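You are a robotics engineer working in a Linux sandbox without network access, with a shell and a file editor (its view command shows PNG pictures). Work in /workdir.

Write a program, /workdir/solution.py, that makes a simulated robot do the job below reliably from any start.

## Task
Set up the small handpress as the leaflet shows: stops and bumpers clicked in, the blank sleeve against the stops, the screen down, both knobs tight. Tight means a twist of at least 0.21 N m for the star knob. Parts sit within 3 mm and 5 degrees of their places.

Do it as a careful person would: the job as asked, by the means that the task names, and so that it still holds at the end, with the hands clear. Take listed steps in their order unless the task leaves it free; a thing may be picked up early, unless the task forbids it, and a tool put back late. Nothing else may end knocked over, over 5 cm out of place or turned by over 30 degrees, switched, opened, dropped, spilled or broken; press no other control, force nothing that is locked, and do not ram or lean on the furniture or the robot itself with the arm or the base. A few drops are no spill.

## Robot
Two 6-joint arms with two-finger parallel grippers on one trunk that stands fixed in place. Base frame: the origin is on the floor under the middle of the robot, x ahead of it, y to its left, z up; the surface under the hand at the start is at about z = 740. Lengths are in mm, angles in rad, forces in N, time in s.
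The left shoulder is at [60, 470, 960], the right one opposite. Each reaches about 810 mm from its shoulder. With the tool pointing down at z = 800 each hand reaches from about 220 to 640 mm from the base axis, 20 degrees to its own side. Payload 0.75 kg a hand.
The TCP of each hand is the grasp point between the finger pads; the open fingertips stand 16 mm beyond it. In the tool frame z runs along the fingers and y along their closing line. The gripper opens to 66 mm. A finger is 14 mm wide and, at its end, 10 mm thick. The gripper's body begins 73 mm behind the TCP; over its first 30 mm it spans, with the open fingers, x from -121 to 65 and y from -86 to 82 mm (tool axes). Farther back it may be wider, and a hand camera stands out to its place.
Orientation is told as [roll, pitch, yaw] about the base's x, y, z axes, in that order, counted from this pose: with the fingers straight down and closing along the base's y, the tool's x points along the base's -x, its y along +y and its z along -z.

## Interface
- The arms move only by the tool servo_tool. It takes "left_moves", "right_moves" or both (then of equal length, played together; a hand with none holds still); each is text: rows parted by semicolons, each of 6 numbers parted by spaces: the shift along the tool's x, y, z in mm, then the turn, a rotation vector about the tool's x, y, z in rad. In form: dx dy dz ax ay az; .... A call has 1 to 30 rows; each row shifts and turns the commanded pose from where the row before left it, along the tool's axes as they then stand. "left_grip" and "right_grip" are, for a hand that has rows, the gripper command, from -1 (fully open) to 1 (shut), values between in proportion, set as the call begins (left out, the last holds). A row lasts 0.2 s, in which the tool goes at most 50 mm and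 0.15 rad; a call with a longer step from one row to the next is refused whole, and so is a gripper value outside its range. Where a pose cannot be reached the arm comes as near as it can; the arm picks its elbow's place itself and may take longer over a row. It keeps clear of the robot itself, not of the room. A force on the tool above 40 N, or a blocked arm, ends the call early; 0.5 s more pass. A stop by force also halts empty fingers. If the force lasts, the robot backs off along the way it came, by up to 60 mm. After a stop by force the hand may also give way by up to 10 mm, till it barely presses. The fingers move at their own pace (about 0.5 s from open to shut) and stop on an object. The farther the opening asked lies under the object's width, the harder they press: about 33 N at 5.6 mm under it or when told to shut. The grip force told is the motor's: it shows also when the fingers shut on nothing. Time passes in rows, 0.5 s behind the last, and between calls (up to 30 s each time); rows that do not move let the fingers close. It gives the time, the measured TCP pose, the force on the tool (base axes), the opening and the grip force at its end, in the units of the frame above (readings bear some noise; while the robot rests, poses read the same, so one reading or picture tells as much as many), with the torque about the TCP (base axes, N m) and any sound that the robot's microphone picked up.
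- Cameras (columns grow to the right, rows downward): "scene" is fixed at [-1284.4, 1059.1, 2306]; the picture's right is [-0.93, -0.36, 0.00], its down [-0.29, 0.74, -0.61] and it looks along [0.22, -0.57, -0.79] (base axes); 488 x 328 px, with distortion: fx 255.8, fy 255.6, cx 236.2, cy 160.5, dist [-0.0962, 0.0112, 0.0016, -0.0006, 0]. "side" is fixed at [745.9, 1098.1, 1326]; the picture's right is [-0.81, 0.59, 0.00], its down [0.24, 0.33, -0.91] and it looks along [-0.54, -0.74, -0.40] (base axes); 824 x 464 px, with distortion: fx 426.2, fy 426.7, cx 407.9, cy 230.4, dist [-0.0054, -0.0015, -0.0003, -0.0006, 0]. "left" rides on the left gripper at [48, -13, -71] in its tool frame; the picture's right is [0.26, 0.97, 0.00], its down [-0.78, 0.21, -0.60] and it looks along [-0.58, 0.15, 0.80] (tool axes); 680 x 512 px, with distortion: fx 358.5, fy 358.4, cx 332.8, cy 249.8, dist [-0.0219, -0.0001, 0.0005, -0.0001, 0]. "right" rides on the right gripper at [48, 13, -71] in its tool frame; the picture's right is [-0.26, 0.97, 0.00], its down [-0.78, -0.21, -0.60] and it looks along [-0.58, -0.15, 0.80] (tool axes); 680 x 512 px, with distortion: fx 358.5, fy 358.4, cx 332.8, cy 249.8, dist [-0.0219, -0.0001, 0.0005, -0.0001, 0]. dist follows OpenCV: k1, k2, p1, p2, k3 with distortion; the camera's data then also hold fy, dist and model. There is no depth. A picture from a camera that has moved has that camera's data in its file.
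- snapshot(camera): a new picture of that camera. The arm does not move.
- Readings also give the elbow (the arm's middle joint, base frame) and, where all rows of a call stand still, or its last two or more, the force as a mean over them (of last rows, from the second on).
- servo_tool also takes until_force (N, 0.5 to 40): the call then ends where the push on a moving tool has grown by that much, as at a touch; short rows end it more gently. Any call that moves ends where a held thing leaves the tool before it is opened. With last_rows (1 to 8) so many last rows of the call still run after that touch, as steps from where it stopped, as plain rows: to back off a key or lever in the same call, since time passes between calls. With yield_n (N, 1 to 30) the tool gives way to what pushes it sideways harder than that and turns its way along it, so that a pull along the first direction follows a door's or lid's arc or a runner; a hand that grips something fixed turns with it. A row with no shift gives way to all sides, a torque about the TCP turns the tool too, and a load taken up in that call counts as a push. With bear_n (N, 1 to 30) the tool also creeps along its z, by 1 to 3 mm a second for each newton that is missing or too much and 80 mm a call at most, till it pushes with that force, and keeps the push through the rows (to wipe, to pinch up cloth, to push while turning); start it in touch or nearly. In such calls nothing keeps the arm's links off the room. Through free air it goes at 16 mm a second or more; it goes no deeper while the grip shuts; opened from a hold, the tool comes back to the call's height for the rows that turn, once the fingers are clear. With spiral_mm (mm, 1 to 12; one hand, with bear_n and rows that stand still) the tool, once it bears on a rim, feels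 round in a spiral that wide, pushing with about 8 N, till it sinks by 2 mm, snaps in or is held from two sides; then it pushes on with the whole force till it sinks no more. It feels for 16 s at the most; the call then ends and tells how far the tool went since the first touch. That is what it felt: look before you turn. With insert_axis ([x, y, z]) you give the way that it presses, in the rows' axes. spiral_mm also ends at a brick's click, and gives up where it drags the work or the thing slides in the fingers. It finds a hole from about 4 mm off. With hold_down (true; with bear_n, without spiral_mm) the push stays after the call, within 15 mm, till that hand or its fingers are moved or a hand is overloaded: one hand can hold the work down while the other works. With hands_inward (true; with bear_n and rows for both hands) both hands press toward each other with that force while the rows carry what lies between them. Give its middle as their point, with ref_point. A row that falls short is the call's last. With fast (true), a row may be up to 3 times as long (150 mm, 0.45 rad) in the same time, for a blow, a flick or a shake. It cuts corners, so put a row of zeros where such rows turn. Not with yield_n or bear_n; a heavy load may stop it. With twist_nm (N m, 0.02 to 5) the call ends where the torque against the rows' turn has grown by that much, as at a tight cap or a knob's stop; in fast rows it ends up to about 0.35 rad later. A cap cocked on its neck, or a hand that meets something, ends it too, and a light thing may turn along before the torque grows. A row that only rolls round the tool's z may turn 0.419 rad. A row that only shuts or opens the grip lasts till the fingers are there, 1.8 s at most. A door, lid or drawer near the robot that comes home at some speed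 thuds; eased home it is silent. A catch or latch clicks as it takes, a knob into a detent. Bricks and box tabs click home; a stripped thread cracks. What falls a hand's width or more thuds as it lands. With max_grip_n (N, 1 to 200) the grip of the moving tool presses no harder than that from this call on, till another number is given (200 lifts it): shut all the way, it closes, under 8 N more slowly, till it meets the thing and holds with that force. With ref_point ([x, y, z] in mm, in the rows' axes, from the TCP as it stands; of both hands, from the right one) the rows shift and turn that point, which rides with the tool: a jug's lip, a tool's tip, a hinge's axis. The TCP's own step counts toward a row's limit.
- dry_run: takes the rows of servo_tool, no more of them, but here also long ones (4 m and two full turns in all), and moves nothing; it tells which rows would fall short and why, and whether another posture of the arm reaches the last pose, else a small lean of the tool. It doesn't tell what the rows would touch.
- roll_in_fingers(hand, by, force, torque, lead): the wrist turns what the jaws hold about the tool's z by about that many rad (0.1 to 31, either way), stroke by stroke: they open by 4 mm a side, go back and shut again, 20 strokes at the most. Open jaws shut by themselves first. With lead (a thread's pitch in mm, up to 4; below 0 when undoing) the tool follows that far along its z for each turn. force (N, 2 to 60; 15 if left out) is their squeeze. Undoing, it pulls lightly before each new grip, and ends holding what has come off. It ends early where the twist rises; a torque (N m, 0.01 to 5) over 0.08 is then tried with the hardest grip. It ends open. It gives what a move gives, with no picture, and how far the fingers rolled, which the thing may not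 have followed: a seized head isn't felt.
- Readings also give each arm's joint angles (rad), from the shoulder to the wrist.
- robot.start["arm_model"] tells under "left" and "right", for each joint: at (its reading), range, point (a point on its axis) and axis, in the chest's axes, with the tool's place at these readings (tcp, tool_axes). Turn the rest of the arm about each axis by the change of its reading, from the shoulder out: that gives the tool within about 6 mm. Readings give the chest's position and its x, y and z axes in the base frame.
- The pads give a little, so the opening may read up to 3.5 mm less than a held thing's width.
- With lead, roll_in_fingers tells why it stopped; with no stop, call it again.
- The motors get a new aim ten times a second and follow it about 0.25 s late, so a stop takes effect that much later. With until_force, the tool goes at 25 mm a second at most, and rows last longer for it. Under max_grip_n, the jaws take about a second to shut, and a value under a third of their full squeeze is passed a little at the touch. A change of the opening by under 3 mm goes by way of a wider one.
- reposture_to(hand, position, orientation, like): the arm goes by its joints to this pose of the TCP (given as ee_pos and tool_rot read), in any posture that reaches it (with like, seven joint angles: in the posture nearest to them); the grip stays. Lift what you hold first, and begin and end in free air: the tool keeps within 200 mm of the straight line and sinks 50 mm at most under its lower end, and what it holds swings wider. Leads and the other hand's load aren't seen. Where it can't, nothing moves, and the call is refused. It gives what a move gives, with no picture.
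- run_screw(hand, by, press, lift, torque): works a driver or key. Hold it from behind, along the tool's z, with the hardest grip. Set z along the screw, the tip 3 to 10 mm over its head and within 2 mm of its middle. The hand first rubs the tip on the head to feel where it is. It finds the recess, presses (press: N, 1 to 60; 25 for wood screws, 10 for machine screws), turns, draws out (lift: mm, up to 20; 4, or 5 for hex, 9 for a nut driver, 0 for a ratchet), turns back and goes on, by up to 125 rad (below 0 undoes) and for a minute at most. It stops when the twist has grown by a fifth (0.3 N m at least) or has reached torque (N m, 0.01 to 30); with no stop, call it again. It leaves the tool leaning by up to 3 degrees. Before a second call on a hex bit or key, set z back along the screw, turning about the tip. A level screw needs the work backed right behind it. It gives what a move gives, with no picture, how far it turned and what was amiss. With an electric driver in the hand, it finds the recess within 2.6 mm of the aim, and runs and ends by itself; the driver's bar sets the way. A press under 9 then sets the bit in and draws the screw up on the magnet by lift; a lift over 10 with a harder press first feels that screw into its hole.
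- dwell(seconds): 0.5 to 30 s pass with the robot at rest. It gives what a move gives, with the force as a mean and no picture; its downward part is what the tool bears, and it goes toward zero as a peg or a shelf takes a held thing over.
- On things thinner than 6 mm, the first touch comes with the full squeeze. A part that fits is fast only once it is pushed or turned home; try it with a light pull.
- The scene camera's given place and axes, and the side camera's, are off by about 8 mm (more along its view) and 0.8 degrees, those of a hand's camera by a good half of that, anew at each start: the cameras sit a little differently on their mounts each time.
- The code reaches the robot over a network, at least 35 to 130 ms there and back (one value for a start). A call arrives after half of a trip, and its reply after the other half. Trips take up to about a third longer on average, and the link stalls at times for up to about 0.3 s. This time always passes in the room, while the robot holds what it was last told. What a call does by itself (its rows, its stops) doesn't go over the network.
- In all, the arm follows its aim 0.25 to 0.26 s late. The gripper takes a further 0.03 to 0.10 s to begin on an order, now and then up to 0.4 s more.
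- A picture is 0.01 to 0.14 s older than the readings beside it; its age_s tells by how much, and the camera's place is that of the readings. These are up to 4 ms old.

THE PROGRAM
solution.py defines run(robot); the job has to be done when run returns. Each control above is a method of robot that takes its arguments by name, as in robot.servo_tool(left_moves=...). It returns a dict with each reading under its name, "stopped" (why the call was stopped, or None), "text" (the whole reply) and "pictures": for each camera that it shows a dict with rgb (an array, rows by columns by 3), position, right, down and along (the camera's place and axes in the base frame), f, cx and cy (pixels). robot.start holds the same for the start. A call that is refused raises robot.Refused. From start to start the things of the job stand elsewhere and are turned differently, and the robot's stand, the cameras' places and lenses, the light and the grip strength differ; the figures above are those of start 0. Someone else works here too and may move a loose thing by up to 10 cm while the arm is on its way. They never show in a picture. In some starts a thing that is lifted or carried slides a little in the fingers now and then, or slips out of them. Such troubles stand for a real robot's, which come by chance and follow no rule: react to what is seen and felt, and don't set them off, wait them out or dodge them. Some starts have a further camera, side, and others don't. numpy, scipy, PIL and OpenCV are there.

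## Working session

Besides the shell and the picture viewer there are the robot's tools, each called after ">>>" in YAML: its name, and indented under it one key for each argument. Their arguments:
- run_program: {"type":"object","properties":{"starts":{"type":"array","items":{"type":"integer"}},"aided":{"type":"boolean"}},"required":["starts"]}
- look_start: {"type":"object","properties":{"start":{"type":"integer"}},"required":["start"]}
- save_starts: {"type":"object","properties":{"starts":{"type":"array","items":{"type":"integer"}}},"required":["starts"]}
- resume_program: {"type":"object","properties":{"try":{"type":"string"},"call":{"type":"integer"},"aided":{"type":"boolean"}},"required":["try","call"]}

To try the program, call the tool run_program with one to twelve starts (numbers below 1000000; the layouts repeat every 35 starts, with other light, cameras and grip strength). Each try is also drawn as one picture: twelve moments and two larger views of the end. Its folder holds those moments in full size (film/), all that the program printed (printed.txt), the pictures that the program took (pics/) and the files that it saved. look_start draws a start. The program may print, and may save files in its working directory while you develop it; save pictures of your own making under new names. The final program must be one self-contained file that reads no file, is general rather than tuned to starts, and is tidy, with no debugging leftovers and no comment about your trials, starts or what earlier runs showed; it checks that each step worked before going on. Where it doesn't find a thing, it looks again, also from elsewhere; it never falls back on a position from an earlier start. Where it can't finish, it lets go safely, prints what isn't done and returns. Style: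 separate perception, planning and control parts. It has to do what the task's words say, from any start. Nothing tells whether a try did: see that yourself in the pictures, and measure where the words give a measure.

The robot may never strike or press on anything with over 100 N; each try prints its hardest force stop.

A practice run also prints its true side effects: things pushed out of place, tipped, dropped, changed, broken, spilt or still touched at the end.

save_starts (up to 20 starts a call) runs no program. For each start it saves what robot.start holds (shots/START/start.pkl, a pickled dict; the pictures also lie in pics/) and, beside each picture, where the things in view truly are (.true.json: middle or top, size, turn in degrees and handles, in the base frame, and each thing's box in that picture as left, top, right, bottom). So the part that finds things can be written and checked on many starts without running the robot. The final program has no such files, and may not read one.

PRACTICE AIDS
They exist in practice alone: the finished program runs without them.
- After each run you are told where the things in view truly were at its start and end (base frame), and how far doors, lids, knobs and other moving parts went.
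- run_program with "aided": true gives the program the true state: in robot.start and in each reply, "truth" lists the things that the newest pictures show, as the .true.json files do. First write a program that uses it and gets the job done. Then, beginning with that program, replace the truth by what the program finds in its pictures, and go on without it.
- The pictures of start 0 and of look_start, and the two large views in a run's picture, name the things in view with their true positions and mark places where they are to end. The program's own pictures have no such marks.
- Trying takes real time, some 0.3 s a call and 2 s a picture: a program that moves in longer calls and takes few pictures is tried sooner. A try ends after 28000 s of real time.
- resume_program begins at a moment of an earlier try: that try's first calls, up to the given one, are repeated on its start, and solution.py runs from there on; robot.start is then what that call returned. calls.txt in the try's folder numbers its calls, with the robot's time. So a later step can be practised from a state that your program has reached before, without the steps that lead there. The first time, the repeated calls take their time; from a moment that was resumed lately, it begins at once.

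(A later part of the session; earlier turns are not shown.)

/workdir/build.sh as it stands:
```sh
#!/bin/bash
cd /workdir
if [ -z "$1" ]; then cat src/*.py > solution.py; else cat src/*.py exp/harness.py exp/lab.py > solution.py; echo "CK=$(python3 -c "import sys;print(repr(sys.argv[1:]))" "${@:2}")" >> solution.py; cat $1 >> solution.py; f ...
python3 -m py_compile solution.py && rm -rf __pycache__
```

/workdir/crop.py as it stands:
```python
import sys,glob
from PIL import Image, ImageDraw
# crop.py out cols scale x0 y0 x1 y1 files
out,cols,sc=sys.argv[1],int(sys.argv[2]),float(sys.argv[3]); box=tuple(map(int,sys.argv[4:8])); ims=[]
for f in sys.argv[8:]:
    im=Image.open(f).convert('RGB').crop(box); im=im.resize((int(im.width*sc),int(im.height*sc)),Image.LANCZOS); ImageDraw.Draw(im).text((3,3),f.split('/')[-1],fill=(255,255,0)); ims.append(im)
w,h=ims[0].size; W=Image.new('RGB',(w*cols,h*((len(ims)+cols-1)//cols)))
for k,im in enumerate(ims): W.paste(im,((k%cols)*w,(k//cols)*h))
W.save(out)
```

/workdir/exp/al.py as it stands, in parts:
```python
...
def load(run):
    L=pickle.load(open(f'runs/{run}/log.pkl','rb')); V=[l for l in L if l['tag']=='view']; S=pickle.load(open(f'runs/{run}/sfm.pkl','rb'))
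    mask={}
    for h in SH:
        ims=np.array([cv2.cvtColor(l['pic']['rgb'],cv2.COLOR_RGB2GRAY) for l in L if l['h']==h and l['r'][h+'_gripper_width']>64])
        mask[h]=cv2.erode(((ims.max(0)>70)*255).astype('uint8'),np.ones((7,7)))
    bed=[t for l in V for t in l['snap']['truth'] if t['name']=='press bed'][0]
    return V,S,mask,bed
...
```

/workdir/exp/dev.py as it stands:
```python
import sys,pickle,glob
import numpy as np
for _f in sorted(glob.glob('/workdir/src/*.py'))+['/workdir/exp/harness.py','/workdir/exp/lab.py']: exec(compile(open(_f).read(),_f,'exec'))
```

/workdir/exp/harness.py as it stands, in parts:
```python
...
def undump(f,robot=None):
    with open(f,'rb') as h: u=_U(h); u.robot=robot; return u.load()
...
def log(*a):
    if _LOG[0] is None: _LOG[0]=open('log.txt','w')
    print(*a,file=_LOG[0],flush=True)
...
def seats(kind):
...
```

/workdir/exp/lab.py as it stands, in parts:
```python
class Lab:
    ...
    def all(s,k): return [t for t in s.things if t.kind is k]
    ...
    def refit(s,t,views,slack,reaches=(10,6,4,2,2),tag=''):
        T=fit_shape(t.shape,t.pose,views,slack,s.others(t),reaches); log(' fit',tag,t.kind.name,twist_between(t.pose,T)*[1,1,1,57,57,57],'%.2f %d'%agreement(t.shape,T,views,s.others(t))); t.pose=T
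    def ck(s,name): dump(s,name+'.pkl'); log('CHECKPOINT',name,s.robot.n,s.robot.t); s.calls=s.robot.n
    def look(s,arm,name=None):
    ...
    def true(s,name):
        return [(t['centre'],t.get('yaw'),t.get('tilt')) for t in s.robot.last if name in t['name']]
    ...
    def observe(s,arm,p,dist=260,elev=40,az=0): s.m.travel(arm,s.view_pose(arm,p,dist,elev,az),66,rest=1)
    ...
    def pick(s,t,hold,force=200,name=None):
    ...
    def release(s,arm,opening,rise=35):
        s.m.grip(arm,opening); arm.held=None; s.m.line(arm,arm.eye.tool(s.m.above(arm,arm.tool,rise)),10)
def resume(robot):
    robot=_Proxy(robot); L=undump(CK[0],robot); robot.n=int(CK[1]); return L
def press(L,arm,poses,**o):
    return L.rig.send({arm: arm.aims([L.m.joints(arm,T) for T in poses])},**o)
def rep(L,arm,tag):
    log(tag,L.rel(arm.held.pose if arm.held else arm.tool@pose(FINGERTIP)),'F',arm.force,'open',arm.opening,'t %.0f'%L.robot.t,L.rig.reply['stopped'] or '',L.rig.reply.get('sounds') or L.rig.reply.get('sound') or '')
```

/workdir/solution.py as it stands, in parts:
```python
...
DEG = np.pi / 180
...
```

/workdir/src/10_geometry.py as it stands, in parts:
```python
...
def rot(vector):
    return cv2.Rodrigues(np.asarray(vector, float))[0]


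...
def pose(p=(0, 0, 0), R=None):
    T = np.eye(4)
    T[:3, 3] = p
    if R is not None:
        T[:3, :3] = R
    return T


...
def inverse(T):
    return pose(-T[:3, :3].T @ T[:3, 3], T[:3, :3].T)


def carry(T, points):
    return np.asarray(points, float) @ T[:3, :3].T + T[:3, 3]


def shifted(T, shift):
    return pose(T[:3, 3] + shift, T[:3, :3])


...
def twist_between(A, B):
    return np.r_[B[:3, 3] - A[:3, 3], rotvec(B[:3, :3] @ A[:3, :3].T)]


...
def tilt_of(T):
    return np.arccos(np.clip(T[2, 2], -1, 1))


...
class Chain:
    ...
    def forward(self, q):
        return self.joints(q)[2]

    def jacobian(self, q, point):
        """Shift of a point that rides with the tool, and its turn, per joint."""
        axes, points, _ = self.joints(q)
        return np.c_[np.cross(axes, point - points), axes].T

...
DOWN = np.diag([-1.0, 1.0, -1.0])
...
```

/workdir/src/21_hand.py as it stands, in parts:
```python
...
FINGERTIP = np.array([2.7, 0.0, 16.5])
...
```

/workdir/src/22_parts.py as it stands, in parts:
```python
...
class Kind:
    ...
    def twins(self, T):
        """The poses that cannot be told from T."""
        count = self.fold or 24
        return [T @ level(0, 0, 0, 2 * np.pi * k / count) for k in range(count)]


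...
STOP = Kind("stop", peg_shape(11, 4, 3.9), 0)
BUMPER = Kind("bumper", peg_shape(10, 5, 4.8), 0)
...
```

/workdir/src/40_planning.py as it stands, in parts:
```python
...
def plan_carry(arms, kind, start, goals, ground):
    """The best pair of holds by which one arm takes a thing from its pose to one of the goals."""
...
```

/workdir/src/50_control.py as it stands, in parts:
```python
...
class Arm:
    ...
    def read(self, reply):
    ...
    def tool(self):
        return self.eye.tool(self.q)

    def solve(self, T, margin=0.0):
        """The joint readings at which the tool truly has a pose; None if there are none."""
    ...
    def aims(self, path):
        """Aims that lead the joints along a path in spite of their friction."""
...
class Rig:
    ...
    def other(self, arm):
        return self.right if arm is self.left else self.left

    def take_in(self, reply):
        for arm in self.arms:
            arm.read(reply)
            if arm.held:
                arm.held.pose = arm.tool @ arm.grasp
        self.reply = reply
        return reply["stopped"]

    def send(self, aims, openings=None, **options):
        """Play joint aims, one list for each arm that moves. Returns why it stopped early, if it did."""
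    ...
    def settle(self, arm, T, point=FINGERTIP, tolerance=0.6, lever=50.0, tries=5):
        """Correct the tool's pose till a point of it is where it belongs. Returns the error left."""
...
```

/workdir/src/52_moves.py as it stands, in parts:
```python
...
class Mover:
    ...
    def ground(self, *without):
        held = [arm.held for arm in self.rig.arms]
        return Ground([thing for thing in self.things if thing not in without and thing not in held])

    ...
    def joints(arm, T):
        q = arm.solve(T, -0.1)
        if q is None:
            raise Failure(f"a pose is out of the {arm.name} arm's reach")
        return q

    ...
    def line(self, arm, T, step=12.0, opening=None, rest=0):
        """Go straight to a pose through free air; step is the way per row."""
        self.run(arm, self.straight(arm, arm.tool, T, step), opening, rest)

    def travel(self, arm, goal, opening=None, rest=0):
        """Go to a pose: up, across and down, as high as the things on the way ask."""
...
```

View /workdir/v/a.png

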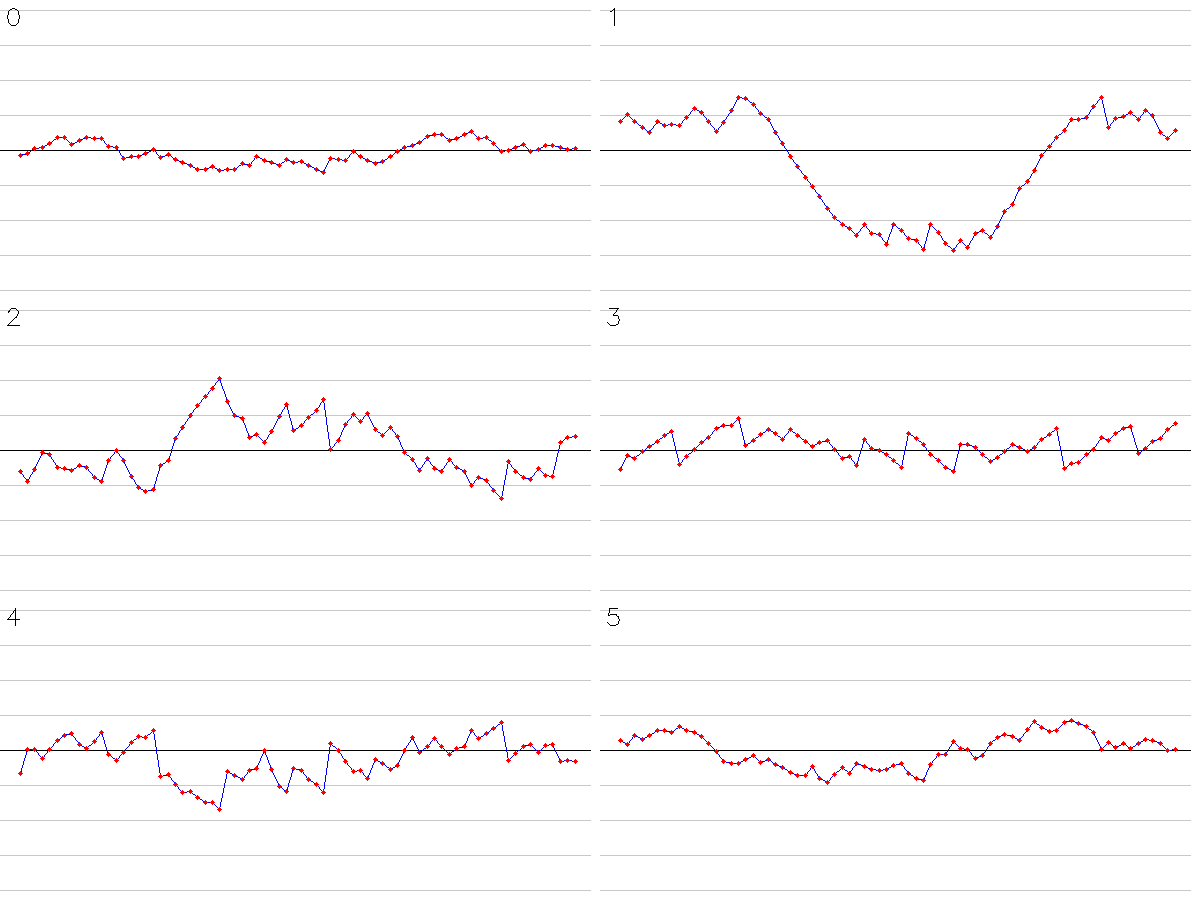

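```bash
cd /workdir; cat > exp/fr.py <<'EOF'
exec(open('/workdir/exp/dev.py').read())
L=undump('/workdir/runs/011_start1/b.pkl'); ch=L.rig.left.chain
np.set_printoptions(precision=1,suppress=True,linewidth=200,formatter={'float':lambda x:'%5.1f'%x})
D=pickle.load(open('/workdir/runs/015_start1/D.pkl','rb'))
for i in range(1,76):
    a,q=D[i][1:3]; print(i,(q-D[i-1][2])*1e3,(a-q)*1e3,twist_between(ch.forward(q),ch.forward(a))*[1,1,1,1e3,1e3,1e3],D[i][3])
print(q)
EOF
python3 exp/fr.py
```

```text
1 [  0.5   1.1  -0.0  -2.5  -4.7   2.0] [ -0.9  10.1  -9.1  -1.5   0.0   1.6] [  1.8  -0.7  -2.7   1.3   0.0   2.1] [ -3.0   2.9   0.5]
2 [ -0.3   5.0  -6.6   2.3   1.8  -1.6] [  0.3   8.2  -5.5  -2.3   0.2   4.2] [  0.8  -0.5  -2.8   2.5   1.4   3.0] [ -3.9   4.3   0.4]
3 [  0.5   4.8  -7.7  -0.5   4.5   2.3] [  0.8   6.3  -0.8  -0.3  -2.3   2.9] [ -0.2  -0.5  -3.3   1.7   2.7   1.7] [ -3.8   4.3  -0.1]
4 [ -0.1   4.2  -2.6   0.1  -0.5  -0.1] [  2.0   5.1  -1.2   1.1   0.2   4.0] [ -1.0  -0.9  -2.6   1.1   4.5   2.1] [ -4.2   3.9   0.2]
5 [ -0.5   0.1   0.7   0.1  -0.5  -0.5] [  3.5   8.0  -4.9   2.5   2.7   5.5] [ -1.6  -1.9  -3.2   1.0   7.0   2.4] [ -4.5   4.2   0.0]
6 [  0.9   3.9  -2.6  -0.2   0.6   0.9] [  3.6   7.1  -5.3   4.2   4.1   5.6] [ -1.9  -2.1  -2.6  -0.1   8.3   2.9] [ -5.0   6.2   0.6]
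7 [  3.0   2.9  -2.4   0.3   1.5   1.7] [  1.6   7.2  -5.9   5.4   4.6   4.9] [ -1.1  -1.4  -2.5  -0.7   8.9   4.6] [ -4.6   4.7  -0.9]
8 [ -0.2   3.1  -4.6  10.9   4.9  -1.0] [  2.8   7.1  -4.3  -4.1   1.7   6.9] [ -0.5  -1.0  -2.7   4.1   1.8   2.7] [ -3.9   5.2   0.5]
9 [  0.3   0.8  -2.2  -0.6   3.3   2.3] [  3.5   9.2  -5.1  -2.0   0.3   5.6] [ -0.8  -1.7  -3.7   3.1   3.0   1.2] [ -2.3   2.3   0.5]
10 [  1.2   0.4  -0.3  -0.5  -0.0   1.5] [  3.3  11.9  -7.8   0.1   2.4   5.1] [ -0.9  -1.9  -4.4   3.3   5.7   1.6] [ -0.6   3.0   0.5]
11 [  0.9   4.0  -1.9  -0.7  -0.7   2.2] [  3.4  10.8  -8.9   2.2   5.1   3.9] [ -1.3  -2.1  -3.6   2.6   7.2   1.0] [ -4.2   5.0  -0.9]
12 [  3.4   5.6  -8.9   0.1   8.3   3.0] [  1.0   8.2  -3.0   3.6  -1.2   1.9] [ -0.6  -1.2  -3.8  -0.0   5.8   1.6] [ -4.8   4.4  -0.1]
13 [  1.2   6.0  -5.8  -0.9   3.8   3.4] [  0.8   5.3  -0.2   6.0  -3.0  -0.5] [ -0.9  -1.2  -2.9  -2.4   5.6   0.1] [ -3.5   3.9   0.3]
14 [  4.3   0.4  -0.0   0.7  -0.3   3.7] [ -2.5   7.9  -3.1   6.9  -0.7  -3.2] [  0.5  -0.0  -3.6  -0.8   6.9   1.2] [ -1.0   3.0   0.8]
15 [  0.5  -0.4   1.3   1.2  -0.8   1.7] [ -2.0  11.3  -7.4   7.1   2.1  -3.9] [  0.5  -0.5  -4.2   0.6   8.2   0.2] [ -3.1   3.0   0.5]
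16 [  0.8  -0.6   0.4  -0.3   0.3   1.0] [ -1.8  14.9 -10.8   9.0   3.8  -3.9] [  0.4  -1.0  -5.3   0.7  10.8   0.6] [ -2.4   3.0   0.6]
17 [  0.1   3.1  -2.0   9.1   2.3  -0.3] [ -0.9  14.8 -11.8   1.4   3.6  -2.6] [  1.2  -0.8  -4.8   4.4   4.9  -1.1] [ -4.6   3.1   0.7]
18 [  0.0   4.7  -3.7   0.2  -0.0  -0.1] [  0.1  13.1 -11.1   2.7   5.6  -1.5] [  0.3  -1.0  -4.2   4.1   6.7  -0.7] [ -4.2   4.9  -0.2]
19 [  3.2   5.7  -9.8  -0.3  15.3   3.0] [ -2.1  10.4  -4.3   4.5  -7.7  -3.6] [  1.6  -1.0  -4.2  -3.4   1.3  -0.3] [ -4.8   4.9  -0.5]
20 [  0.2   4.6  -4.3   0.1   1.4   0.1] [ -1.3   8.7  -3.0   5.9  -7.1  -2.7] [  0.8  -1.2  -3.7  -4.3   2.7   0.1] [ -4.0   4.5   0.2]
21 [  0.4   0.6  -3.2  -0.2   0.7   0.4] [ -2.7   5.1   3.2   4.6  -9.8  -4.1] [  1.0   0.1  -3.6  -3.3   1.3  -0.3] [ -4.6   4.8  -0.2]
22 [  0.0   0.1  -0.3   0.0   0.3  -0.0] [ -3.7   2.0   6.5   3.1 -12.1  -5.1] [  1.5   0.8  -2.7  -3.6  -1.4  -0.6] [ -3.0   4.0  -1.5]
23 [ -0.2   0.7  -0.4  -4.2  -2.1   0.2] [ -4.5  -1.7   9.9   5.8 -12.0  -6.3] [  1.1   1.3  -1.7  -5.1   0.1  -0.3] [  0.5  -0.8   0.5]
24 [ -0.0   0.1   0.2  -0.0  -0.3   0.0] [ -5.5  -4.8  12.7   4.3 -13.6  -7.3] [  1.5   2.1  -0.8  -5.3  -2.5  -0.7] [  1.4  -1.4   1.5]
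25 [ -0.8  -0.1   0.5   0.3  -0.5  -1.0] [ -5.7  -7.7  15.2   2.4 -15.1  -7.3] [  1.7   2.5   0.2  -5.5  -5.1  -1.0] [  0.7  -0.2   0.7]
26 [ -2.1  -0.3   0.5  -0.2  -2.1  -3.6] [ -4.6 -10.5  17.7   1.1 -15.1  -4.8] [  1.1   2.5   0.9  -5.3  -5.6  -0.0] [  1.8  -1.6   0.5]
27 [  0.3  -0.2   0.3  -2.5   0.1   2.5] [ -5.9 -13.3  20.4   2.1 -17.1  -8.3] [  1.4   3.0   1.8  -6.8  -7.1  -1.9] [  1.3  -2.0  -0.2]
28 [ -1.5   0.3   9.5  -2.2 -12.9   0.1] [ -5.4 -16.6  13.9   2.8  -6.3  -9.4] [  1.1   2.8   5.3  -6.1  -6.2  -2.9] [  3.6  -4.8   0.1]
29 [ -1.0  -0.3   7.2   1.3  -1.1  -3.3] [ -5.5 -19.3   9.7   0.1  -7.2  -7.0] [  2.5   2.1   8.5 -10.5 -13.0  -1.4] [  5.3  -5.8  -1.2]
30 [ -2.7  -0.9   3.6   1.0  -0.7  -3.0] [ -3.7 -21.4   9.1  -2.4  -8.6  -5.0] [  2.4   1.2  10.1 -12.3 -17.1  -1.9] [  5.7  -4.1  -1.2]
31 [ -0.4  -2.1   8.7  -1.9  -4.6   0.7] [ -4.3 -22.3   3.4  -2.0  -6.0  -6.7] [  3.4   0.6  12.4 -15.0 -20.0  -2.7] [  4.0  -5.5  -0.3]
32 [ -3.4  -1.0   2.1   1.0  -2.8  -3.7] [ -1.9 -24.3   4.3  -4.5  -5.2  -4.0] [  2.5   0.1  13.2 -14.2 -21.4  -3.2] [  2.3  -4.2  -0.9]
33 [ -0.0  -5.9   5.2  -9.1  -7.2  -0.3] [ -2.9 -21.4   2.1   3.1  -0.0  -4.6] [  1.6   0.1  11.9 -14.8 -12.2  -0.7] [  5.7  -5.4  -1.8]
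34 [ -0.2  -0.6  -0.2   1.1   3.7   0.0] [ -3.6 -23.8   5.4   0.6  -5.7  -5.6] [  2.4   0.4  12.6 -16.3 -17.5  -1.8] [  3.1  -3.9  -2.0]
35 [ -0.1  -2.7  -1.3  -0.7   2.9  -0.8] [ -4.5 -24.1   9.7  -0.2 -10.6  -5.9] [  2.7   1.0  11.5 -16.3 -18.7  -1.6] [  4.1  -4.0  -1.9]
36 [ -2.7  -0.1  -0.3  -0.4  -0.6  -1.4] [ -2.8 -27.0  13.0  -1.3 -12.0  -5.4] [  1.8   0.8  12.2 -16.4 -20.0  -3.1] [  4.0  -4.3  -1.0]
37 [ -0.4  -8.7  10.5   0.3  -8.7  -2.1] [ -3.5 -21.3   5.5  -3.1  -5.3  -4.4] [  2.5   1.0  11.0 -11.9 -17.8  -1.7] [  4.3  -6.0  -1.1]
38 [ -1.3  -1.3   1.5   0.4  -1.5  -1.4] [ -3.2 -23.0   7.0  -5.0  -5.8  -4.0] [  2.5   1.2  11.6 -11.3 -19.5  -2.2] [  5.9  -5.7  -1.2]
39 [  0.2  -0.8   0.6 -11.1   0.5   1.8] [ -4.3 -25.3   9.4   4.6  -8.3  -6.8] [  1.8   0.7  12.1 -18.7 -15.1  -1.2] [  6.7  -6.4  -0.5]
40 [  0.3  -2.4   1.1  -0.1  -0.6   0.3] [ -5.6 -25.8  11.3   3.2  -9.7  -8.1] [  2.3   1.5  11.9 -17.4 -16.3  -1.6] [  4.1  -4.5  -0.5]
41 [ -0.3  -0.3  -0.0   0.1   0.3  -0.3] [ -6.3 -28.5  14.4   1.7 -12.0  -8.8] [  2.7   2.1  12.5 -17.5 -18.9  -2.1] [  3.7  -4.1  -1.9]
42 [ -4.8 -10.3  17.2   1.4 -15.8  -5.6] [ -2.5 -21.2   0.2  -1.2   1.7  -4.2] [  2.0   0.4  12.4 -11.8 -15.3  -1.7] [  3.9  -4.7  -0.8]
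43 [ -0.9  -0.6   0.4   0.3  -0.0  -3.8] [ -2.6 -23.6   2.7  -3.0  -0.3  -1.4] [  2.1   0.8  13.0 -12.6 -17.2   0.5] [  4.4  -3.5  -2.0]
44 [ -0.7   0.3  -1.4   0.4   0.9  -1.0] [ -2.9 -26.8   7.2  -4.9  -3.2  -1.4] [  2.1   1.4  13.6 -12.6 -19.7   0.1] [  4.0  -5.4  -2.0]
45 [ -3.4  -1.1   0.0  -0.2   0.8  -4.9] [ -0.5 -28.7  10.2  -6.2  -6.0   2.5] [  1.1   0.7  13.8 -14.0 -20.9   0.9] [  3.8  -4.2  -2.2]
46 [  0.2  -5.9   5.1  -9.3  -2.2   1.0] [ -1.8 -25.8   8.0   1.6  -5.8   0.5] [  1.0   0.1  12.7 -18.0 -15.3   2.3] [  5.3  -5.3  -1.3]
47 [  0.2  -0.8   0.5  -1.6   0.3  -0.7] [ -3.0 -28.0  10.5   1.7  -8.1   0.2] [  1.3   0.7  13.3 -19.5 -16.7   3.1] [  4.4  -4.9  -1.4]
48 [ -0.1  -7.2   7.7  -0.6  -7.3   1.5] [ -3.9 -23.8   5.8   0.8  -2.8  -2.4] [  1.8   1.2  12.1 -14.6 -14.6   1.7] [  5.4  -5.8  -0.7]
49 [ -1.7  -3.9   4.6   0.6  -1.0  -1.9] [ -3.2 -22.9   4.2  -1.3  -3.8  -1.5] [  2.2   0.8  12.3 -14.7 -17.0   1.2] [  4.8  -5.2  -1.5]
50 [ -2.3  -0.9   0.9   0.6  -0.3  -4.4] [ -1.9 -25.1   6.3  -3.4  -5.5   1.9] [  1.7   0.5  12.9 -15.5 -19.0   2.4] [  1.1  -0.9  -2.3]
51 [ -0.5  -0.2  -0.6   0.2   0.8  -0.6] [ -0.3 -21.8   3.9  -2.1  -4.4   3.5] [  1.1  -0.4  11.8 -15.4 -16.3   2.8] [  2.2  -2.8  -0.8]
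52 [ -0.0  -1.1   1.6  -0.1  -2.2   0.2] [  0.7 -17.7  -0.7  -0.5  -0.2   4.3] [  0.7  -1.2  10.7 -14.1 -12.5   3.2] [  3.1  -3.5  -1.6]
53 [  0.3   0.8  -1.0  -0.5  -1.8   1.6] [  1.3 -15.5  -2.7   1.5   3.6   3.8] [  0.0  -1.4   9.9 -12.5  -8.5   2.8] [  3.8  -2.9  -0.2]
54 [  0.2  -1.4   0.3   2.3   6.2   2.2] [  2.2 -11.1  -6.0   0.6  -0.6   2.6] [  0.7  -2.7   8.7 -13.7 -11.4   0.4] [ -1.9   1.2  -1.7]
55 [ -0.8   0.9  -6.6   2.5   0.5  -2.1] [  3.9  -9.0  -2.4  -0.3   0.9   5.7] [ -0.9  -2.3   6.1  -8.8  -6.3   1.4] [ -1.3   2.2  -1.6]
56 [  0.6  -0.2  -0.2   0.5  -0.5  -1.5] [  4.3  -5.8  -5.2   0.7   3.4   8.2] [ -1.1  -2.7   5.0  -8.2  -3.0   3.7] [  0.5  -1.5   0.0]
57 [  0.9  -1.2  -1.9  -0.8   4.3   2.8] [  4.5  -1.6  -6.2   3.0   1.1   6.4] [ -1.1  -3.3   3.1  -8.7  -1.2   2.3] [ -1.7   2.6  -1.7]
58 [  2.7   0.4  -6.6   0.2   4.3   2.2] [  2.7   1.0  -2.7   4.3  -1.2   5.2] [ -1.0  -2.3   0.4  -6.5   2.1   3.1] [ -1.8   2.7  -0.6]
59 [  0.6   0.4  -0.7  -0.2   0.3   0.7] [  3.2   3.5  -4.9   6.1   0.6   5.5] [ -1.3  -2.7  -0.4  -6.3   4.8   3.5] [ -1.7   2.4  -0.5]
60 [ -0.2   0.9  -1.8  12.9   1.4  -1.2] [  4.4   5.6  -6.2  -5.4   1.1   7.7] [ -0.4  -2.0  -1.1   1.9  -1.5   1.5] [ -2.7   2.9   0.5]
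61 [  0.1  -0.2   0.9  -0.1  -2.5   0.3] [  5.2   8.8 -10.0  -3.7   5.6   8.4] [ -1.0  -2.5  -2.0   3.4   2.4   2.0] [  0.4  -0.3   1.1]
62 [  3.0   3.0  -5.2   1.4   4.2   1.8] [  3.2   8.8  -7.8  -3.6   3.4   7.6] [ -0.3  -1.6  -2.6   3.5   2.3   3.1] [ -5.1   4.9   0.4]
63 [  0.7   2.5  -2.0  -0.7   0.5   1.9] [  3.6   9.3  -8.8  -1.4   4.9   6.7] [ -0.7  -1.9  -2.7   3.0   4.2   2.5] [ -4.1   5.1  -0.3]
64 [  2.7  -0.1  -0.3   0.0   0.7   2.6] [  1.8  12.4 -11.4   0.0   6.1   5.1] [  0.0  -1.5  -3.6   3.7   6.1   3.2] [ -3.1   3.6  -0.4]
65 [  3.3   0.3  -0.6  -2.0   0.4   6.0] [ -0.5  15.0 -13.9   3.5   7.8   0.1] [  0.7  -1.1  -4.5   4.1   8.6   1.8] [ -1.7   2.0   0.4]
66 [  0.8  11.7 -13.7   2.4  12.7  -0.9] [ -0.2   6.4  -3.2   2.6  -2.9   2.0] [  0.5  -0.9  -2.4  -2.2   2.4   2.7] [ -3.9   3.8   0.3]
67 [  0.2   0.3  -0.2  -0.7   0.2   2.3] [  0.6   9.1  -6.0   4.8  -1.1   0.7] [ -0.0  -1.6  -3.2  -2.0   4.9   1.3] [ -4.7   4.5  -0.2]
68 [ -0.0   2.4  -1.2   0.0  -0.1  -0.0] [  1.6   9.7  -7.8   6.3   0.9   1.7] [ -0.6  -2.2  -3.0  -2.6   6.7   1.7] [ -4.9   5.0  -0.4]
69 [  3.0   1.8  -2.4   1.1   1.3   2.2] [ -0.5  10.8  -8.4   6.7   1.6   0.5] [  0.2  -1.4  -3.6  -1.7   7.6   2.7] [ -3.3   3.9   0.6]
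70 [  0.3   5.0  -6.2   9.1   4.2  -0.4] [  0.2   8.8  -5.2  -1.0  -0.6   1.9] [  0.6  -0.6  -3.4   2.4   1.9   1.3] [ -4.8   3.9  -0.6]
71 [ -0.0   0.4  -0.8   0.0   0.2  -0.0] [  1.2  11.4  -7.4   0.5   1.2   2.9] [  0.1  -1.2  -4.2   2.6   4.6   1.7] [ -2.3   3.0   1.7]
72 [  1.0   4.6  -3.0  -0.3   1.5   1.2] [  1.2   9.8  -7.5   2.3   1.7   2.7] [ -0.1  -1.4  -3.3   0.6   5.0   2.0] [ -4.4   5.0   0.5]
73 [  1.4   7.6 -12.6   0.4   6.9   1.9] [  0.8   5.1   2.2   3.4  -3.3   1.9] [ -1.0  -0.5  -3.6   0.2   5.6   1.8] [ -4.0   3.6   0.9]
74 [  1.6   4.7  -4.5  -0.8   1.6   2.9] [  0.1   3.4   3.7   5.7  -2.9  -0.0] [ -1.2  -0.2  -3.2  -0.8   6.9   1.2] [ -4.2   4.4  -0.2]
75 [  0.8   0.9  -3.2  -0.2   2.4   0.8] [  0.3   5.4   3.8   7.4  -3.3   0.2] [ -1.6  -0.4  -4.4  -0.7   9.4   1.6] [ -2.5   2.1   0.8]
[  0.8   0.7   1.1  -0.0   1.0   0.1]
```

```bash
cd /workdir; cat >> exp/lab.py <<'EOF'
def resync(L,arm):
    q=arm.q+arm.sag; T=arm.chain.forward(q)
    L.rig.take_in(L.robot.reposture_to(hand=arm.name,position=T[:3,3].tolist(),orientation=Rotation.from_matrix(T[:3,:3]@DOWN).as_euler('xyz').tolist(),like=np.insert(arm.q,2,0).tolist())); arm.aim=q
def extra(L): return [l for l in L.rig.reply['text'].split('\n') if not l.startswith(('right','chest','left','t:'))]
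def spiral(L,arm,n,mm,axis=-Z):
    L.rig.take_in(L.robot.servo_tool(**{arm.name+'_moves':'0 0 0 0 0 0;0 0 0 0 0 0'},bear_n=n,spiral_mm=mm,insert_axis=(axis@arm.tool[:3,:3]).tolist())); rep(L,arm,'spiral'); log(extra(L))
EOF
cat > exp/t7.py <<'EOF'
def run(robot):
    L=resume(robot); rig=L.rig; m=L.m
    for t in L.all(STOP)+L.all(BUMPER): log(t.kind.name,t.place,tilt_of(t.pose)/DEG)
    for kind in (STOP,BUMPER):
      for t,S in zip([t for t in L.all(kind) if tilt_of(t.pose)<.3],seats(kind)[::-1]):
        plan=plan_carry(rig.arms,kind,t.pose,kind.twins(L.bed.pose@pose((0,0,4.5))@S),m.ground(t))
        if not plan: log('no plan'); continue
        _,take,leave=plan; arm=take.arm; L.pick(t,take,name='held'); o=rig.other(arm)
        G=lambda z: shifted(leave.pose,(z-4.5)*Z)@inverse(arm.grasp)
        m.travel(arm,G(35),rest=1); v=L.look(arm,'over'); L.refit(L.bed,[v],[2,2,1,.002,.002,.005],(4,3,2))
        m.line(arm,G(14)); e=rig.settle(arm,G(13),carry(arm.grasp,[0,0,-9]),tolerance=.8,lever=20); rep(L,arm,'hover %.1f'%e); log(S[:3,3]); L.look(arm,'hover')
        spiral(L,arm,10,4); L.look(arm,'in')
        resync(L,arm); rep(L,arm,'resync'); L.release(arm,32); L.look(arm,'left'); log(L.true('stop' if kind is STOP else 'bumper')); t.pose=L.bed.pose@S
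        T=pose(carry(t.pose,[0,0,4]),arm.tool[:3,:3])@pose(-FINGERTIP); m.line(arm,shifted(T,12*Z),opening=0,rest=2); rig.settle(arm,shifted(T,6*Z),tolerance=1.5); rep(L,arm,'above')
        for d in (0,5,10,15,20,25):
            press(L,arm,[shifted(T,-d*Z)]*2); rep(L,arm,'press%d'%d); x=extra(L)
            if x: log(x)
        m.line(arm,shifted(T,35*Z),opening=40); L.look(arm,'pressed'); log(L.true('stop' if kind is STOP else 'bumper'))
EOF
./build.sh exp/t7.py /workdir/runs/011_start1/b.pkl 48
```

```text
(no output)
```

>>> resume_program:
  try: "011_start1"
  call: 48
  aided: true

```text
start 1: the program ran to its end; ended at 239 s after 125 calls; force stops 5, the hardest at 46 N; side effects: none; picture: runs/016_start1/film.png
truly, at the start (base frame, mm): press bed middle [472.0, -50.0, 761.0], turned -90.0 degrees; glass platen middle [461.0, 158.0, 762.0], turned -94.0 degrees; blank sleeve middle [475.0, -467.0, 759.0], turned -1.0 degrees; sleeve screen middle [468.0, 363.0, 768.0], turned 86.0 degrees; clamp jaw middle [540.0, -375.0, 752.0], turned 178.0 degrees; clamp jaw middle [506.0, -544.0, 744.0], turned -5.0 degrees; small squeegee middle [601.0, -357.0, 787.0], turned -91.0 degrees; register stop middle [360.0, -308.0, 754.0], turned -96.0 degrees; register stop middle [437.0, -306.0, 754.0], turned -152.0 degrees; register stop middle [412.0, -207.0, 746.0], turned 36.0 degrees; screen bumper middle [497.0, -265.0, 761.0], turned -91.0 degrees; screen bumper middle [520.0, -224.0, 747.0], turned 47.0 degrees; star knob middle [415.0, -339.0, 759.0], turned 147.0 degrees; star knob middle [391.0, -392.0, 759.0], turned -91.0 degrees; screen board middle [467.0, 255.0, 749.0], turned -94.0 degrees; screen hinge middle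 [614.0, -25.0, 775.0], turned to -0.0 degrees (shut 0.0, open 65.0)
truly, at the end (base frame, mm): press bed middle [417.0, -45.0, 761.0], turned -91.0 degrees; glass platen middle [461.0, 158.0, 762.0], turned -94.0 degrees; blank sleeve middle [475.0, -467.0, 759.0], turned -1.0 degrees; sleeve screen middle [468.0, 363.0, 768.0], turned 86.0 degrees; clamp jaw middle [540.0, -375.0, 752.0], turned 178.0 degrees; clamp jaw middle [506.0, -544.0, 744.0], turned -5.0 degrees; small squeegee middle [601.0, -357.0, 787.0], turned -91.0 degrees; register stop middle [277.0, 2.0, 776.0], turned 90.0 degrees; screen bumper middle [262.0, -82.0, 769.0], turned 57.0 degrees; screen bumper middle [264.0, 46.0, 769.0], turned 50.0 degrees; star knob middle [415.0, -339.0, 759.0], turned 147.0 degrees; star knob middle [391.0, -392.0, 759.0], turned -91.0 degrees; screen board middle [467.0, 255.0, 749.0], turned -94.0 degrees; screen hinge middle [559.0, -23.0, 775.0], turned to -0.0 degrees (shut 0.0, open 65.0); green t-shirt middle [498.0, 587.0, 766.0]
truly, parts that move: screen hinge turns from 0 (shut) to 65 (open) degrees: -0 at the start, -0 to -0 on the way, -0 at the end
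```

```bash
cd /workdir; cat runs/016_start1/log.txt | cut -c1-260; ls runs/016_start1/o*
```

```text
stop [ 364.03 -307.36  750.73] 179.81410897035303
stop [ 440.65 -304.7   750.89] 179.9292205477185
stop [ 415.1  -205.3   746.49] 0.13015963573410105
bumper [ 500.93 -263.85  761.32] 0.04931282355372132
bumper [ 523.   -221.95  747.98] 0.04926831942447769
 fit  stop [ 0.36 -0.03 -1.28  0.04 -0.15 -0.  ] 0.69 53
picked stop right tilt -5.0 err 1.5 2.8 open 20.2 32.9 [1.42 0.68 2.12]
 inhand [-0.59 -0.39 -0.1  -0.24 -0.77 -0.01] 0.59 19 open 20.2
 fit  bed [-0.85  0.2   0.22  0.01  0.    0.13] 0.81 39
hover 1.6 [-145.58   23.77   11.93    0.23   -0.54   89.55] F [ 0.   2.2 -0.4] open 20.2 t 92  
[-146.6   25.     0. ]
spiral [-142.52   28.55    6.07    0.82   -2.49   88.05] F [ 0.31 -0.09  9.2 ] open 20.2 t 111  
['the right tool went since the first touch: [1.6, 0.1, 0.1]']
resync [-142.6    28.59    5.91    1.09   -2.43   87.93] F [3.3 6.1 7.2] open 20.2 t 112  
[([275.0, -14.0, 776.0], 87.0, 0)]
above [-144.62   27.36   13.3   122.93 -129.14    3.42] F [-0.2 -1.5  9.4] open 0.0 t 120  
press0 [-144.24   29.22   13.02  122.58 -129.37    3.77] F [-3.2 -8.2 17.6] open 0.0 t 120  
press5 [-143.33   31.65   12.76  123.3  -129.71    3.36] F [-1.6 -3.9 25.1] open 0.0 t 122  
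press10 [-142.74   33.83   12.46  123.73 -129.96    2.98] F [-2.5 -5.9 30.6] open 0.0 t 122  
press15 [-142.4    34.96   12.66  124.02 -130.1     2.71] F [-4.7 -8.5 30.5] open 0.0 t 123  
press20 [-141.86   36.77   12.31 -124.    130.11   -2.49] F [-5.7 -9.2 35.6] open 0.0 t 124  
press25 [-138.66   37.98   13.66 -123.3   130.13   -2.46] F [-0.7 -1.   1.1] open 0.0 t 126 stopped in row 2 (right hand): the force on the tool passed its limit at 40 N (the readings are from after the stop); the commanded pose is now the measured one 
['stops so far: 1, the hardest at 40 N', 'stopped in row 2 (right hand): the force on the tool passed its limit at 40 N (the readings are from after the stop); the commanded pose is now the measured one']
[([278.0, 4.0, 776.0], 90.0, 0)]
 fit  bumper [-0.05 -0.16 -0.86  0.07  0.05  0.  ] 0.63 60
picked bumper right tilt 0.0 err 0.9 1.3 open 18.7 32.9 [-0.27 -0.68 -0.55]
 inhand [ 0.14 -0.21 -0.17 -0.28  0.02  0.  ] 0.60 18 open 18.7
 fit  bed [-0.27  0.16 -0.07  0.05 -0.02  0.08] 0.76 63
hover 0.7 [-153.94  -39.12   13.72   -0.36   -0.72   60.07] F [ 1.5  0.3 -0.8] open 18.7 t 155  
[-154.  -39.    0.]
spiral [-155.57  -37.23    0.9     0.61   -2.02   58.8 ] F [ 0.26 -0.45  8.85] open 18.6 t 168 stopped in row 2 (right hand): it sank and bears again, or is held from two sides; the commanded pose is now the measured one 
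['the right tool went since the first touch: [-3.6, -3.0, -7.6]', 'stops so far: 1, the hardest at 40 N', 'stopped in row 2 (right hand): it sank and bears again, or is held from two sides; the commanded pose is now the measured one']
resync [-155.45  -37.57    1.      0.52   -1.93   58.9 ] F [-1.1 -1.6  3.9] open 18.5 t 169  
[([263.0, -79.0, 770.0], 59.0, 0), ([520.0, -224.0, 747.0], 47.0, 0)]
above [-151.93  -39.92   10.74 -177.14   25.35   -2.12] F [-0.8 -2.9  0.6] open 0.0 t 176  
press0 [-152.05  -39.58    7.06 -177.22   25.32   -1.79] F [ -4.9 -10.5  12.9] open 0.0 t 178  
['stops so far: 1, the hardest at 40 N']
press5 [-151.86  -39.37    6.86 -177.23   25.32   -1.88] F [ -5.1 -11.   24. ] open 0.0 t 178  
['stops so far: 1, the hardest at 40 N']
press10 [-151.68  -39.01    6.78 -177.15   25.13   -1.92] F [ -7.1 -14.8  34.7] open 0.0 t 179  
['stops so far: 1, the hardest at 40 N']
press15 [-151.17  -36.73    7.36 -176.56   25.04   -2.25] F [0.  1.1 1.2] open 13.7 t 180 stopped in row 2 (right hand): the force on the tool passed its limit at 46 N (the readings are from after the stop); the commanded pose is now the measured one 
['stops so far: 2, the hardest at 46 N', 'stopped in row 2 (right hand): the force on the tool passed its limit at 46 N (the readings are from after the stop); the commanded pose is now the measured one']
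press20 [-151.08  -36.57    7.14 -176.69   24.89   -2.24] F [-0.9 -2.   5.5] open 2.0 t 182 stopped in row 2 (right hand): the force on the tool passed its limit at 40 N (the readings are from after the stop); the commanded pose is now the measured one 
['stops so far: 3, the hardest at 46 N', 'stopped in row 2 (right hand): the force on the tool passed its limit at 40 N (the readings are from after the stop); the commanded pose is now the measured one']
press25 [-150.39  -35.25    7.35 -176.25   25.34   -2.78] F [0.8 0.3 4.2] open 5.3 t 183 stopped in row 2 (right hand): the force on the tool passed its limit at 46 N (the readings are from after the stop); the commanded pose is now the measured one 
['stops so far: 4, the hardest at 46 N', 'stopped in row 2 (right hand): the force on the tool passed its limit at 46 N (the readings are from after the stop); the commanded pose is now the measured one']
[([263.0, -79.0, 769.0], 56.0, 0), ([520.0, -224.0, 747.0], 47.0, 0)]
 fit  bumper [-0.1   0.76 -1.37 -0.4   0.35  0.  ] 0.66 61
picked bumper right tilt 5.0 err 1.4 2.9 open 18.4 33.1 [-1.45 -1.33 -1.88]
 inhand [-0.54 -0.25 -0.48 -0.02 -1.67  0.01] 0.67 20 open 18.4
 fit  bed [0.5  0.35 0.18 0.   0.01 0.03] 0.75 64
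hover 1.3 [-153.7    89.23   13.69   -0.57    0.03   44.97] F [-1.3 -2.3  1.2] open 18.4 t 208  
[-154.   89.    0.]
spiral [-155.41   86.23    0.73    0.79   -0.97   46.11] F [ 0.75 -0.24  9.  ] open 18.3 t 226  
['the right tool went since the first touch: [-2.0, -4.5, 0.0]', 'stops so far: 4, the hardest at 46 N']
resync [-155.55   86.16    0.8     0.79   -0.85   45.99] F [-1.9 -2.8  2.1] open 18.3 t 227  
[([262.0, -82.0, 769.0], 57.0, 0), ([265.0, 46.0, 770.0], 49.0, 0)]
above [-154.04   88.62   10.09  -89.37  153.02    3.02] F [-0.3  1.5 -0.4] open 0.2 t 232  
press0 [-152.65   90.85    6.69  -88.68  152.99    2.75] F [-2.6 -7.2  6.7] open 0.2 t 233  
['heard: snap', 'stops so far: 4, the hardest at 46 N']
press5 [-152.5    91.18    6.5   -88.53  152.78    3.16] F [-2.1 -6.1 14.6] open 0.2 t 234  
['stops so far: 4, the hardest at 46 N']
press10 [-152.5    91.42    6.38  -88.72  152.85    3.01] F [ -6.2 -15.5  19.7] open 0.2 t 235  
['stops so far: 4, the hardest at 46 N']
press15 [-152.41   91.51    6.38  -88.72  152.84    3.02] F [ -5.4 -14.6  23.8] open 0.2 t 236  
['stops so far: 4, the hardest at 46 N']
press20 [-152.31   91.86    6.28  -88.61  152.79    3.11] F [ -7.7 -19.7  29.8] open 0.2 t 237  
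['stops so far: 4, the hardest at 46 N']
press25 [-152.66   92.67    6.97  -88.69  152.8     3.24] F [-1.  -2.7  0. ] open 0.2 t 238 stopped in row 2 (right hand): the force on the tool passed its limit at 42 N (the readings are from after the stop); the commanded pose is now the measured one 
['stops so far: 5, the hardest at 46 N', 'stopped in row 2 (right hand): the force on the tool passed its limit at 42 N (the readings are from after the stop); the commanded pose is now the measured one']
[([262.0, -82.0, 769.0], 57.0, 0), ([264.0, 46.0, 769.0], 50.0, 0)]
runs/016_start1/o01_held.png
runs/016_start1/o02_over.png
runs/016_start1/o03_hover.png
runs/016_start1/o04_in.png
runs/016_start1/o05_left.png
runs/016_start1/o06_pressed.png
runs/016_start1/o07_held.png
runs/016_start1/o08_over.png
runs/016_start1/o09_hover.png
runs/016_start1/o10_in.png
runs/016_start1/o11_left.png
runs/016_start1/o12_pressed.png
runs/016_start1/o13_held.png
runs/016_start1/o14_over.png
runs/016_start1/o15_hover.png
runs/016_start1/o16_in.png
runs/016_start1/o17_left.png
runs/016_start1/o18_pressed.png
```

```bash
cd /workdir; python3 crop.py v/a.png 5 1.0 330 260 680 600 runs/016_start1/o0[13456]*.png runs/016_start1/o0[79]*.png runs/016_start1/o1[012]*.png
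```

```text
(no output)
```

View /workdir/v/a.png

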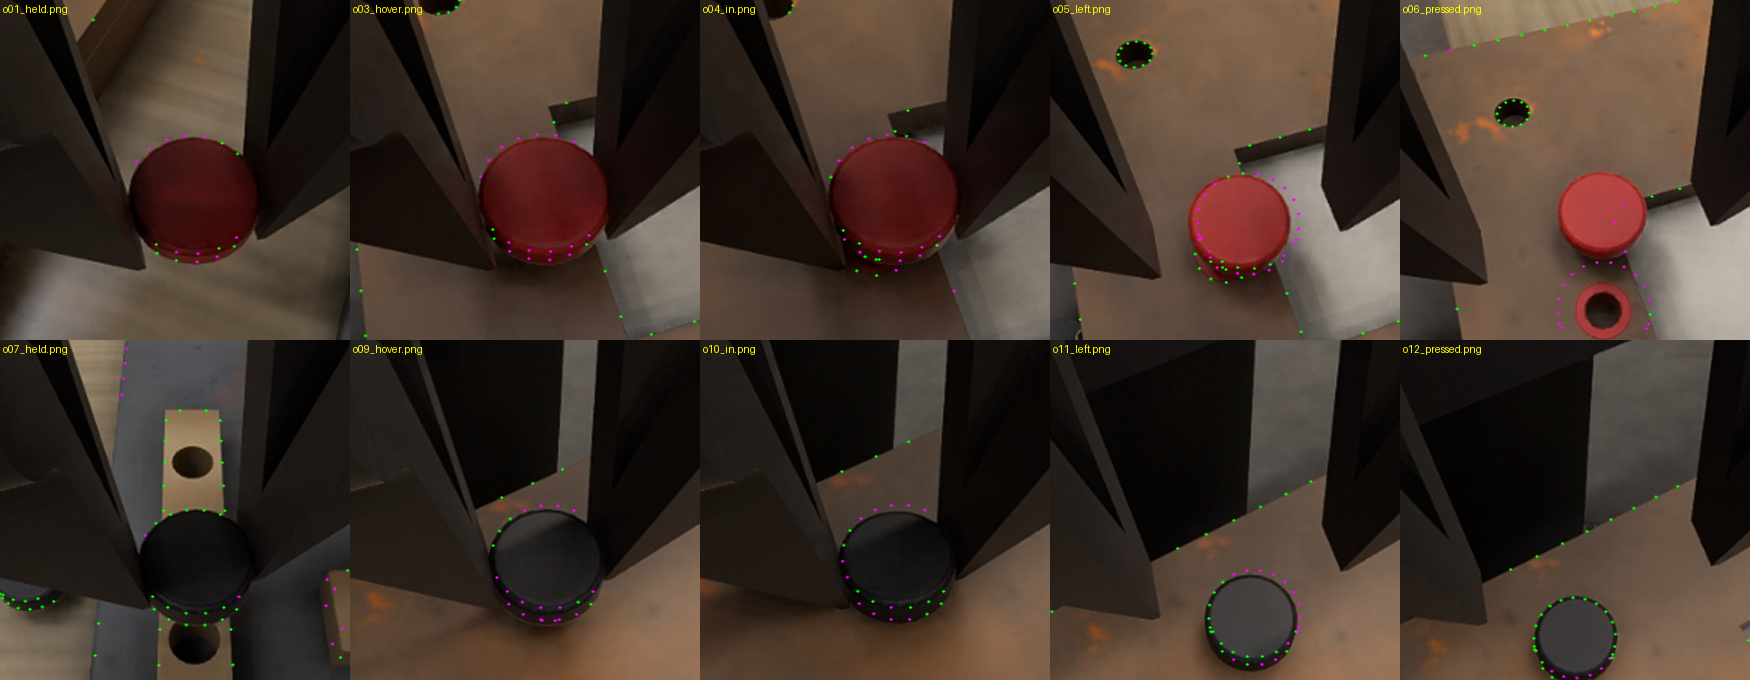

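```bash
cd /workdir; cat > exp/fr.py <<'EOF'
exec(open('/workdir/exp/dev.py').read())
L=undump('/workdir/runs/011_start1/b.pkl'); arm=L.rig.right
def P(v): return L.bed.pose@pose(v[:3],rot(np.array(v[3:])*DEG))@pose(-FINGERTIP)
for a,b,d,Fa,Fb in (([-144.24,29.22,13.02,122.58,-129.37,3.77],[-142.4,34.96,12.66,124.02,-130.1,2.71],15,[-3.2,-8.2,17.6],[-4.7,-8.5,30.5]),
 ([-152.05,-39.58,7.06,-177.22,25.32,-1.79],[-151.68,-39.01,6.78,-177.15,25.13,-1.92],10,[-4.9,-10.5,12.9],[-7.1,-14.8,34.7]),
 ([-152.65,90.85,6.69,-88.68,152.99,2.75],[-152.31,91.86,6.28,-88.61,152.79,3.11],20,[-2.6,-7.2,6.7],[-7.7,-19.7,29.8])):
    A,B=P(a),P(b); qa,qb=arm.solve(A),arm.solve(B); da=arm.solve(shifted(A,-d*Z))-qa
    J=arm.chain.jacobian(qa+arm.eye.offsets,carry(A,FINGERTIP)); tau=-J[:3].T@(np.array(Fb)-Fa)/1000
    print(qa,'lag',(da-(qb-qa))*1e3,'tau',tau,'k',tau/(da-(qb-qa)))
EOF
python3 exp/fr.py
```

```text
[ 1.11  0.76  1.28  0.05  1.17 -0.3 ] lag [-0.83 26.67  4.1  -0.96 -1.82  6.  ] tau [-0.62  6.37  2.98 -0.18 -0.34 -0.  ] k [746.73 238.98 726.96 184.63 188.78  -0.62]
[ 1.06  0.54  1.73  0.07  0.87 -1.69] lag [ -0.24  20.17   4.05   0.85 -22.19   1.46] tau [ 0.03  8.73  3.15  0.07 -0.92 -0.01] k [-121.19  432.67  777.93   83.56   41.65   -7.93]
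[1.16 0.88 1.06 0.07 1.16 0.21] lag [  0.31  32.73   5.64  -1.24 -33.02   1.55] tau [-0.05 10.47  2.29 -0.   -2.66  0.01] k [-177.8   319.89  406.72    2.52   80.53    3.44]
```

```bash
cd /workdir; cat >> exp/lab.py <<'EOF'
KP=np.array([100,350,350,25,60,20.])*1000
def bear(L,arm,poses,force,point,**o):
    path=[L.m.joints(arm,T) for T in poses]
    load=arm.chain.jacobian(path[-1]+arm.eye.offsets,carry(poses[-1],point))[:3].T@force/KP
    return L.rig.send({arm:[a+load for a in arm.aims(path)]},**o)
def swirl(T,radii,per=10,phase=0):
    return [shifted(T,r*np.array([np.cos(a),np.sin(a),0])) for r,a in zip(radii,phase+np.arange(len(radii))*2*np.pi/per)]
EOF
cat > exp/t7.py <<'EOF'
def run(robot):
    L=resume(robot); rig=L.rig; m=L.m; kind=STOP; rng=np.random.default_rng(0)
    t=[t for t in L.all(kind) if tilt_of(t.pose)<.3][0]; S=seats(kind)[1]
    _,take,leave=plan_carry(rig.arms,kind,t.pose,kind.twins(L.bed.pose@pose((0,0,4.5))@S),m.ground(t))
    arm=take.arm; L.pick(t,take,name='held'); o=rig.other(arm)
    G=lambda z: shifted(leave.pose,(z-4.5)*Z)@inverse(arm.grasp)
    m.travel(arm,G(35),rest=1); v=L.look(arm,'over'); L.refit(L.bed,[v],[2,2,1,.002,.002,.005],(4,3,2)); L.observe(o,carry(L.bed.pose,S[:3,3]),200,18); L.ck('p')
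    tip=carry(arm.grasp,[0,0,-9]); where=lambda: carry(inverse(L.bed.pose@S)@arm.tool,tip)
    for k in range(12):
        a=rng.uniform(0,7); off=np.array([np.cos(a),np.sin(a),0])*(0,1.5,3)[k%3]; H=lambda z: shifted(G(z),off)
        m.line(arm,H(14)); e=rig.settle(arm,H(13),tip,tolerance=.8,lever=20,tries=3); s='off %s hover %s'%(off[:2],where())
        if k<3: L.look(o,'hover')
        bear(L,arm,[H(11),H(9),H(7)],-2*Z,tip); s+=' down %s %.0f'%(where(),arm.force[2])
        if k<3: L.look(o,'down')
        for n in range(4):
            z=where()[2]
            if z<-4: break
            bear(L,arm,swirl(H(z+9-1),np.r_[np.linspace(.5,2.5+n,26),1.5,1,.5,0],phase=rng.uniform(0,7)),-3*Z,tip); s+='\n      swirl %s %.0f'%(where(),arm.force[2])
            bear(L,arm,[shifted(arm.tool,-d*Z) for d in (1.5,3,4)],-2*Z,tip); s+=' push %s %.0f'%(where(),arm.force[2])
        log(s,extra(L))
        if k<3: L.look(o,'end')
        m.line(arm,shifted(arm.tool,14*Z),5)
    L.look(arm,'last')
EOF
./build.sh exp/t7.py /workdir/runs/011_start1/b.pkl 48
```

```text
(no output)
```

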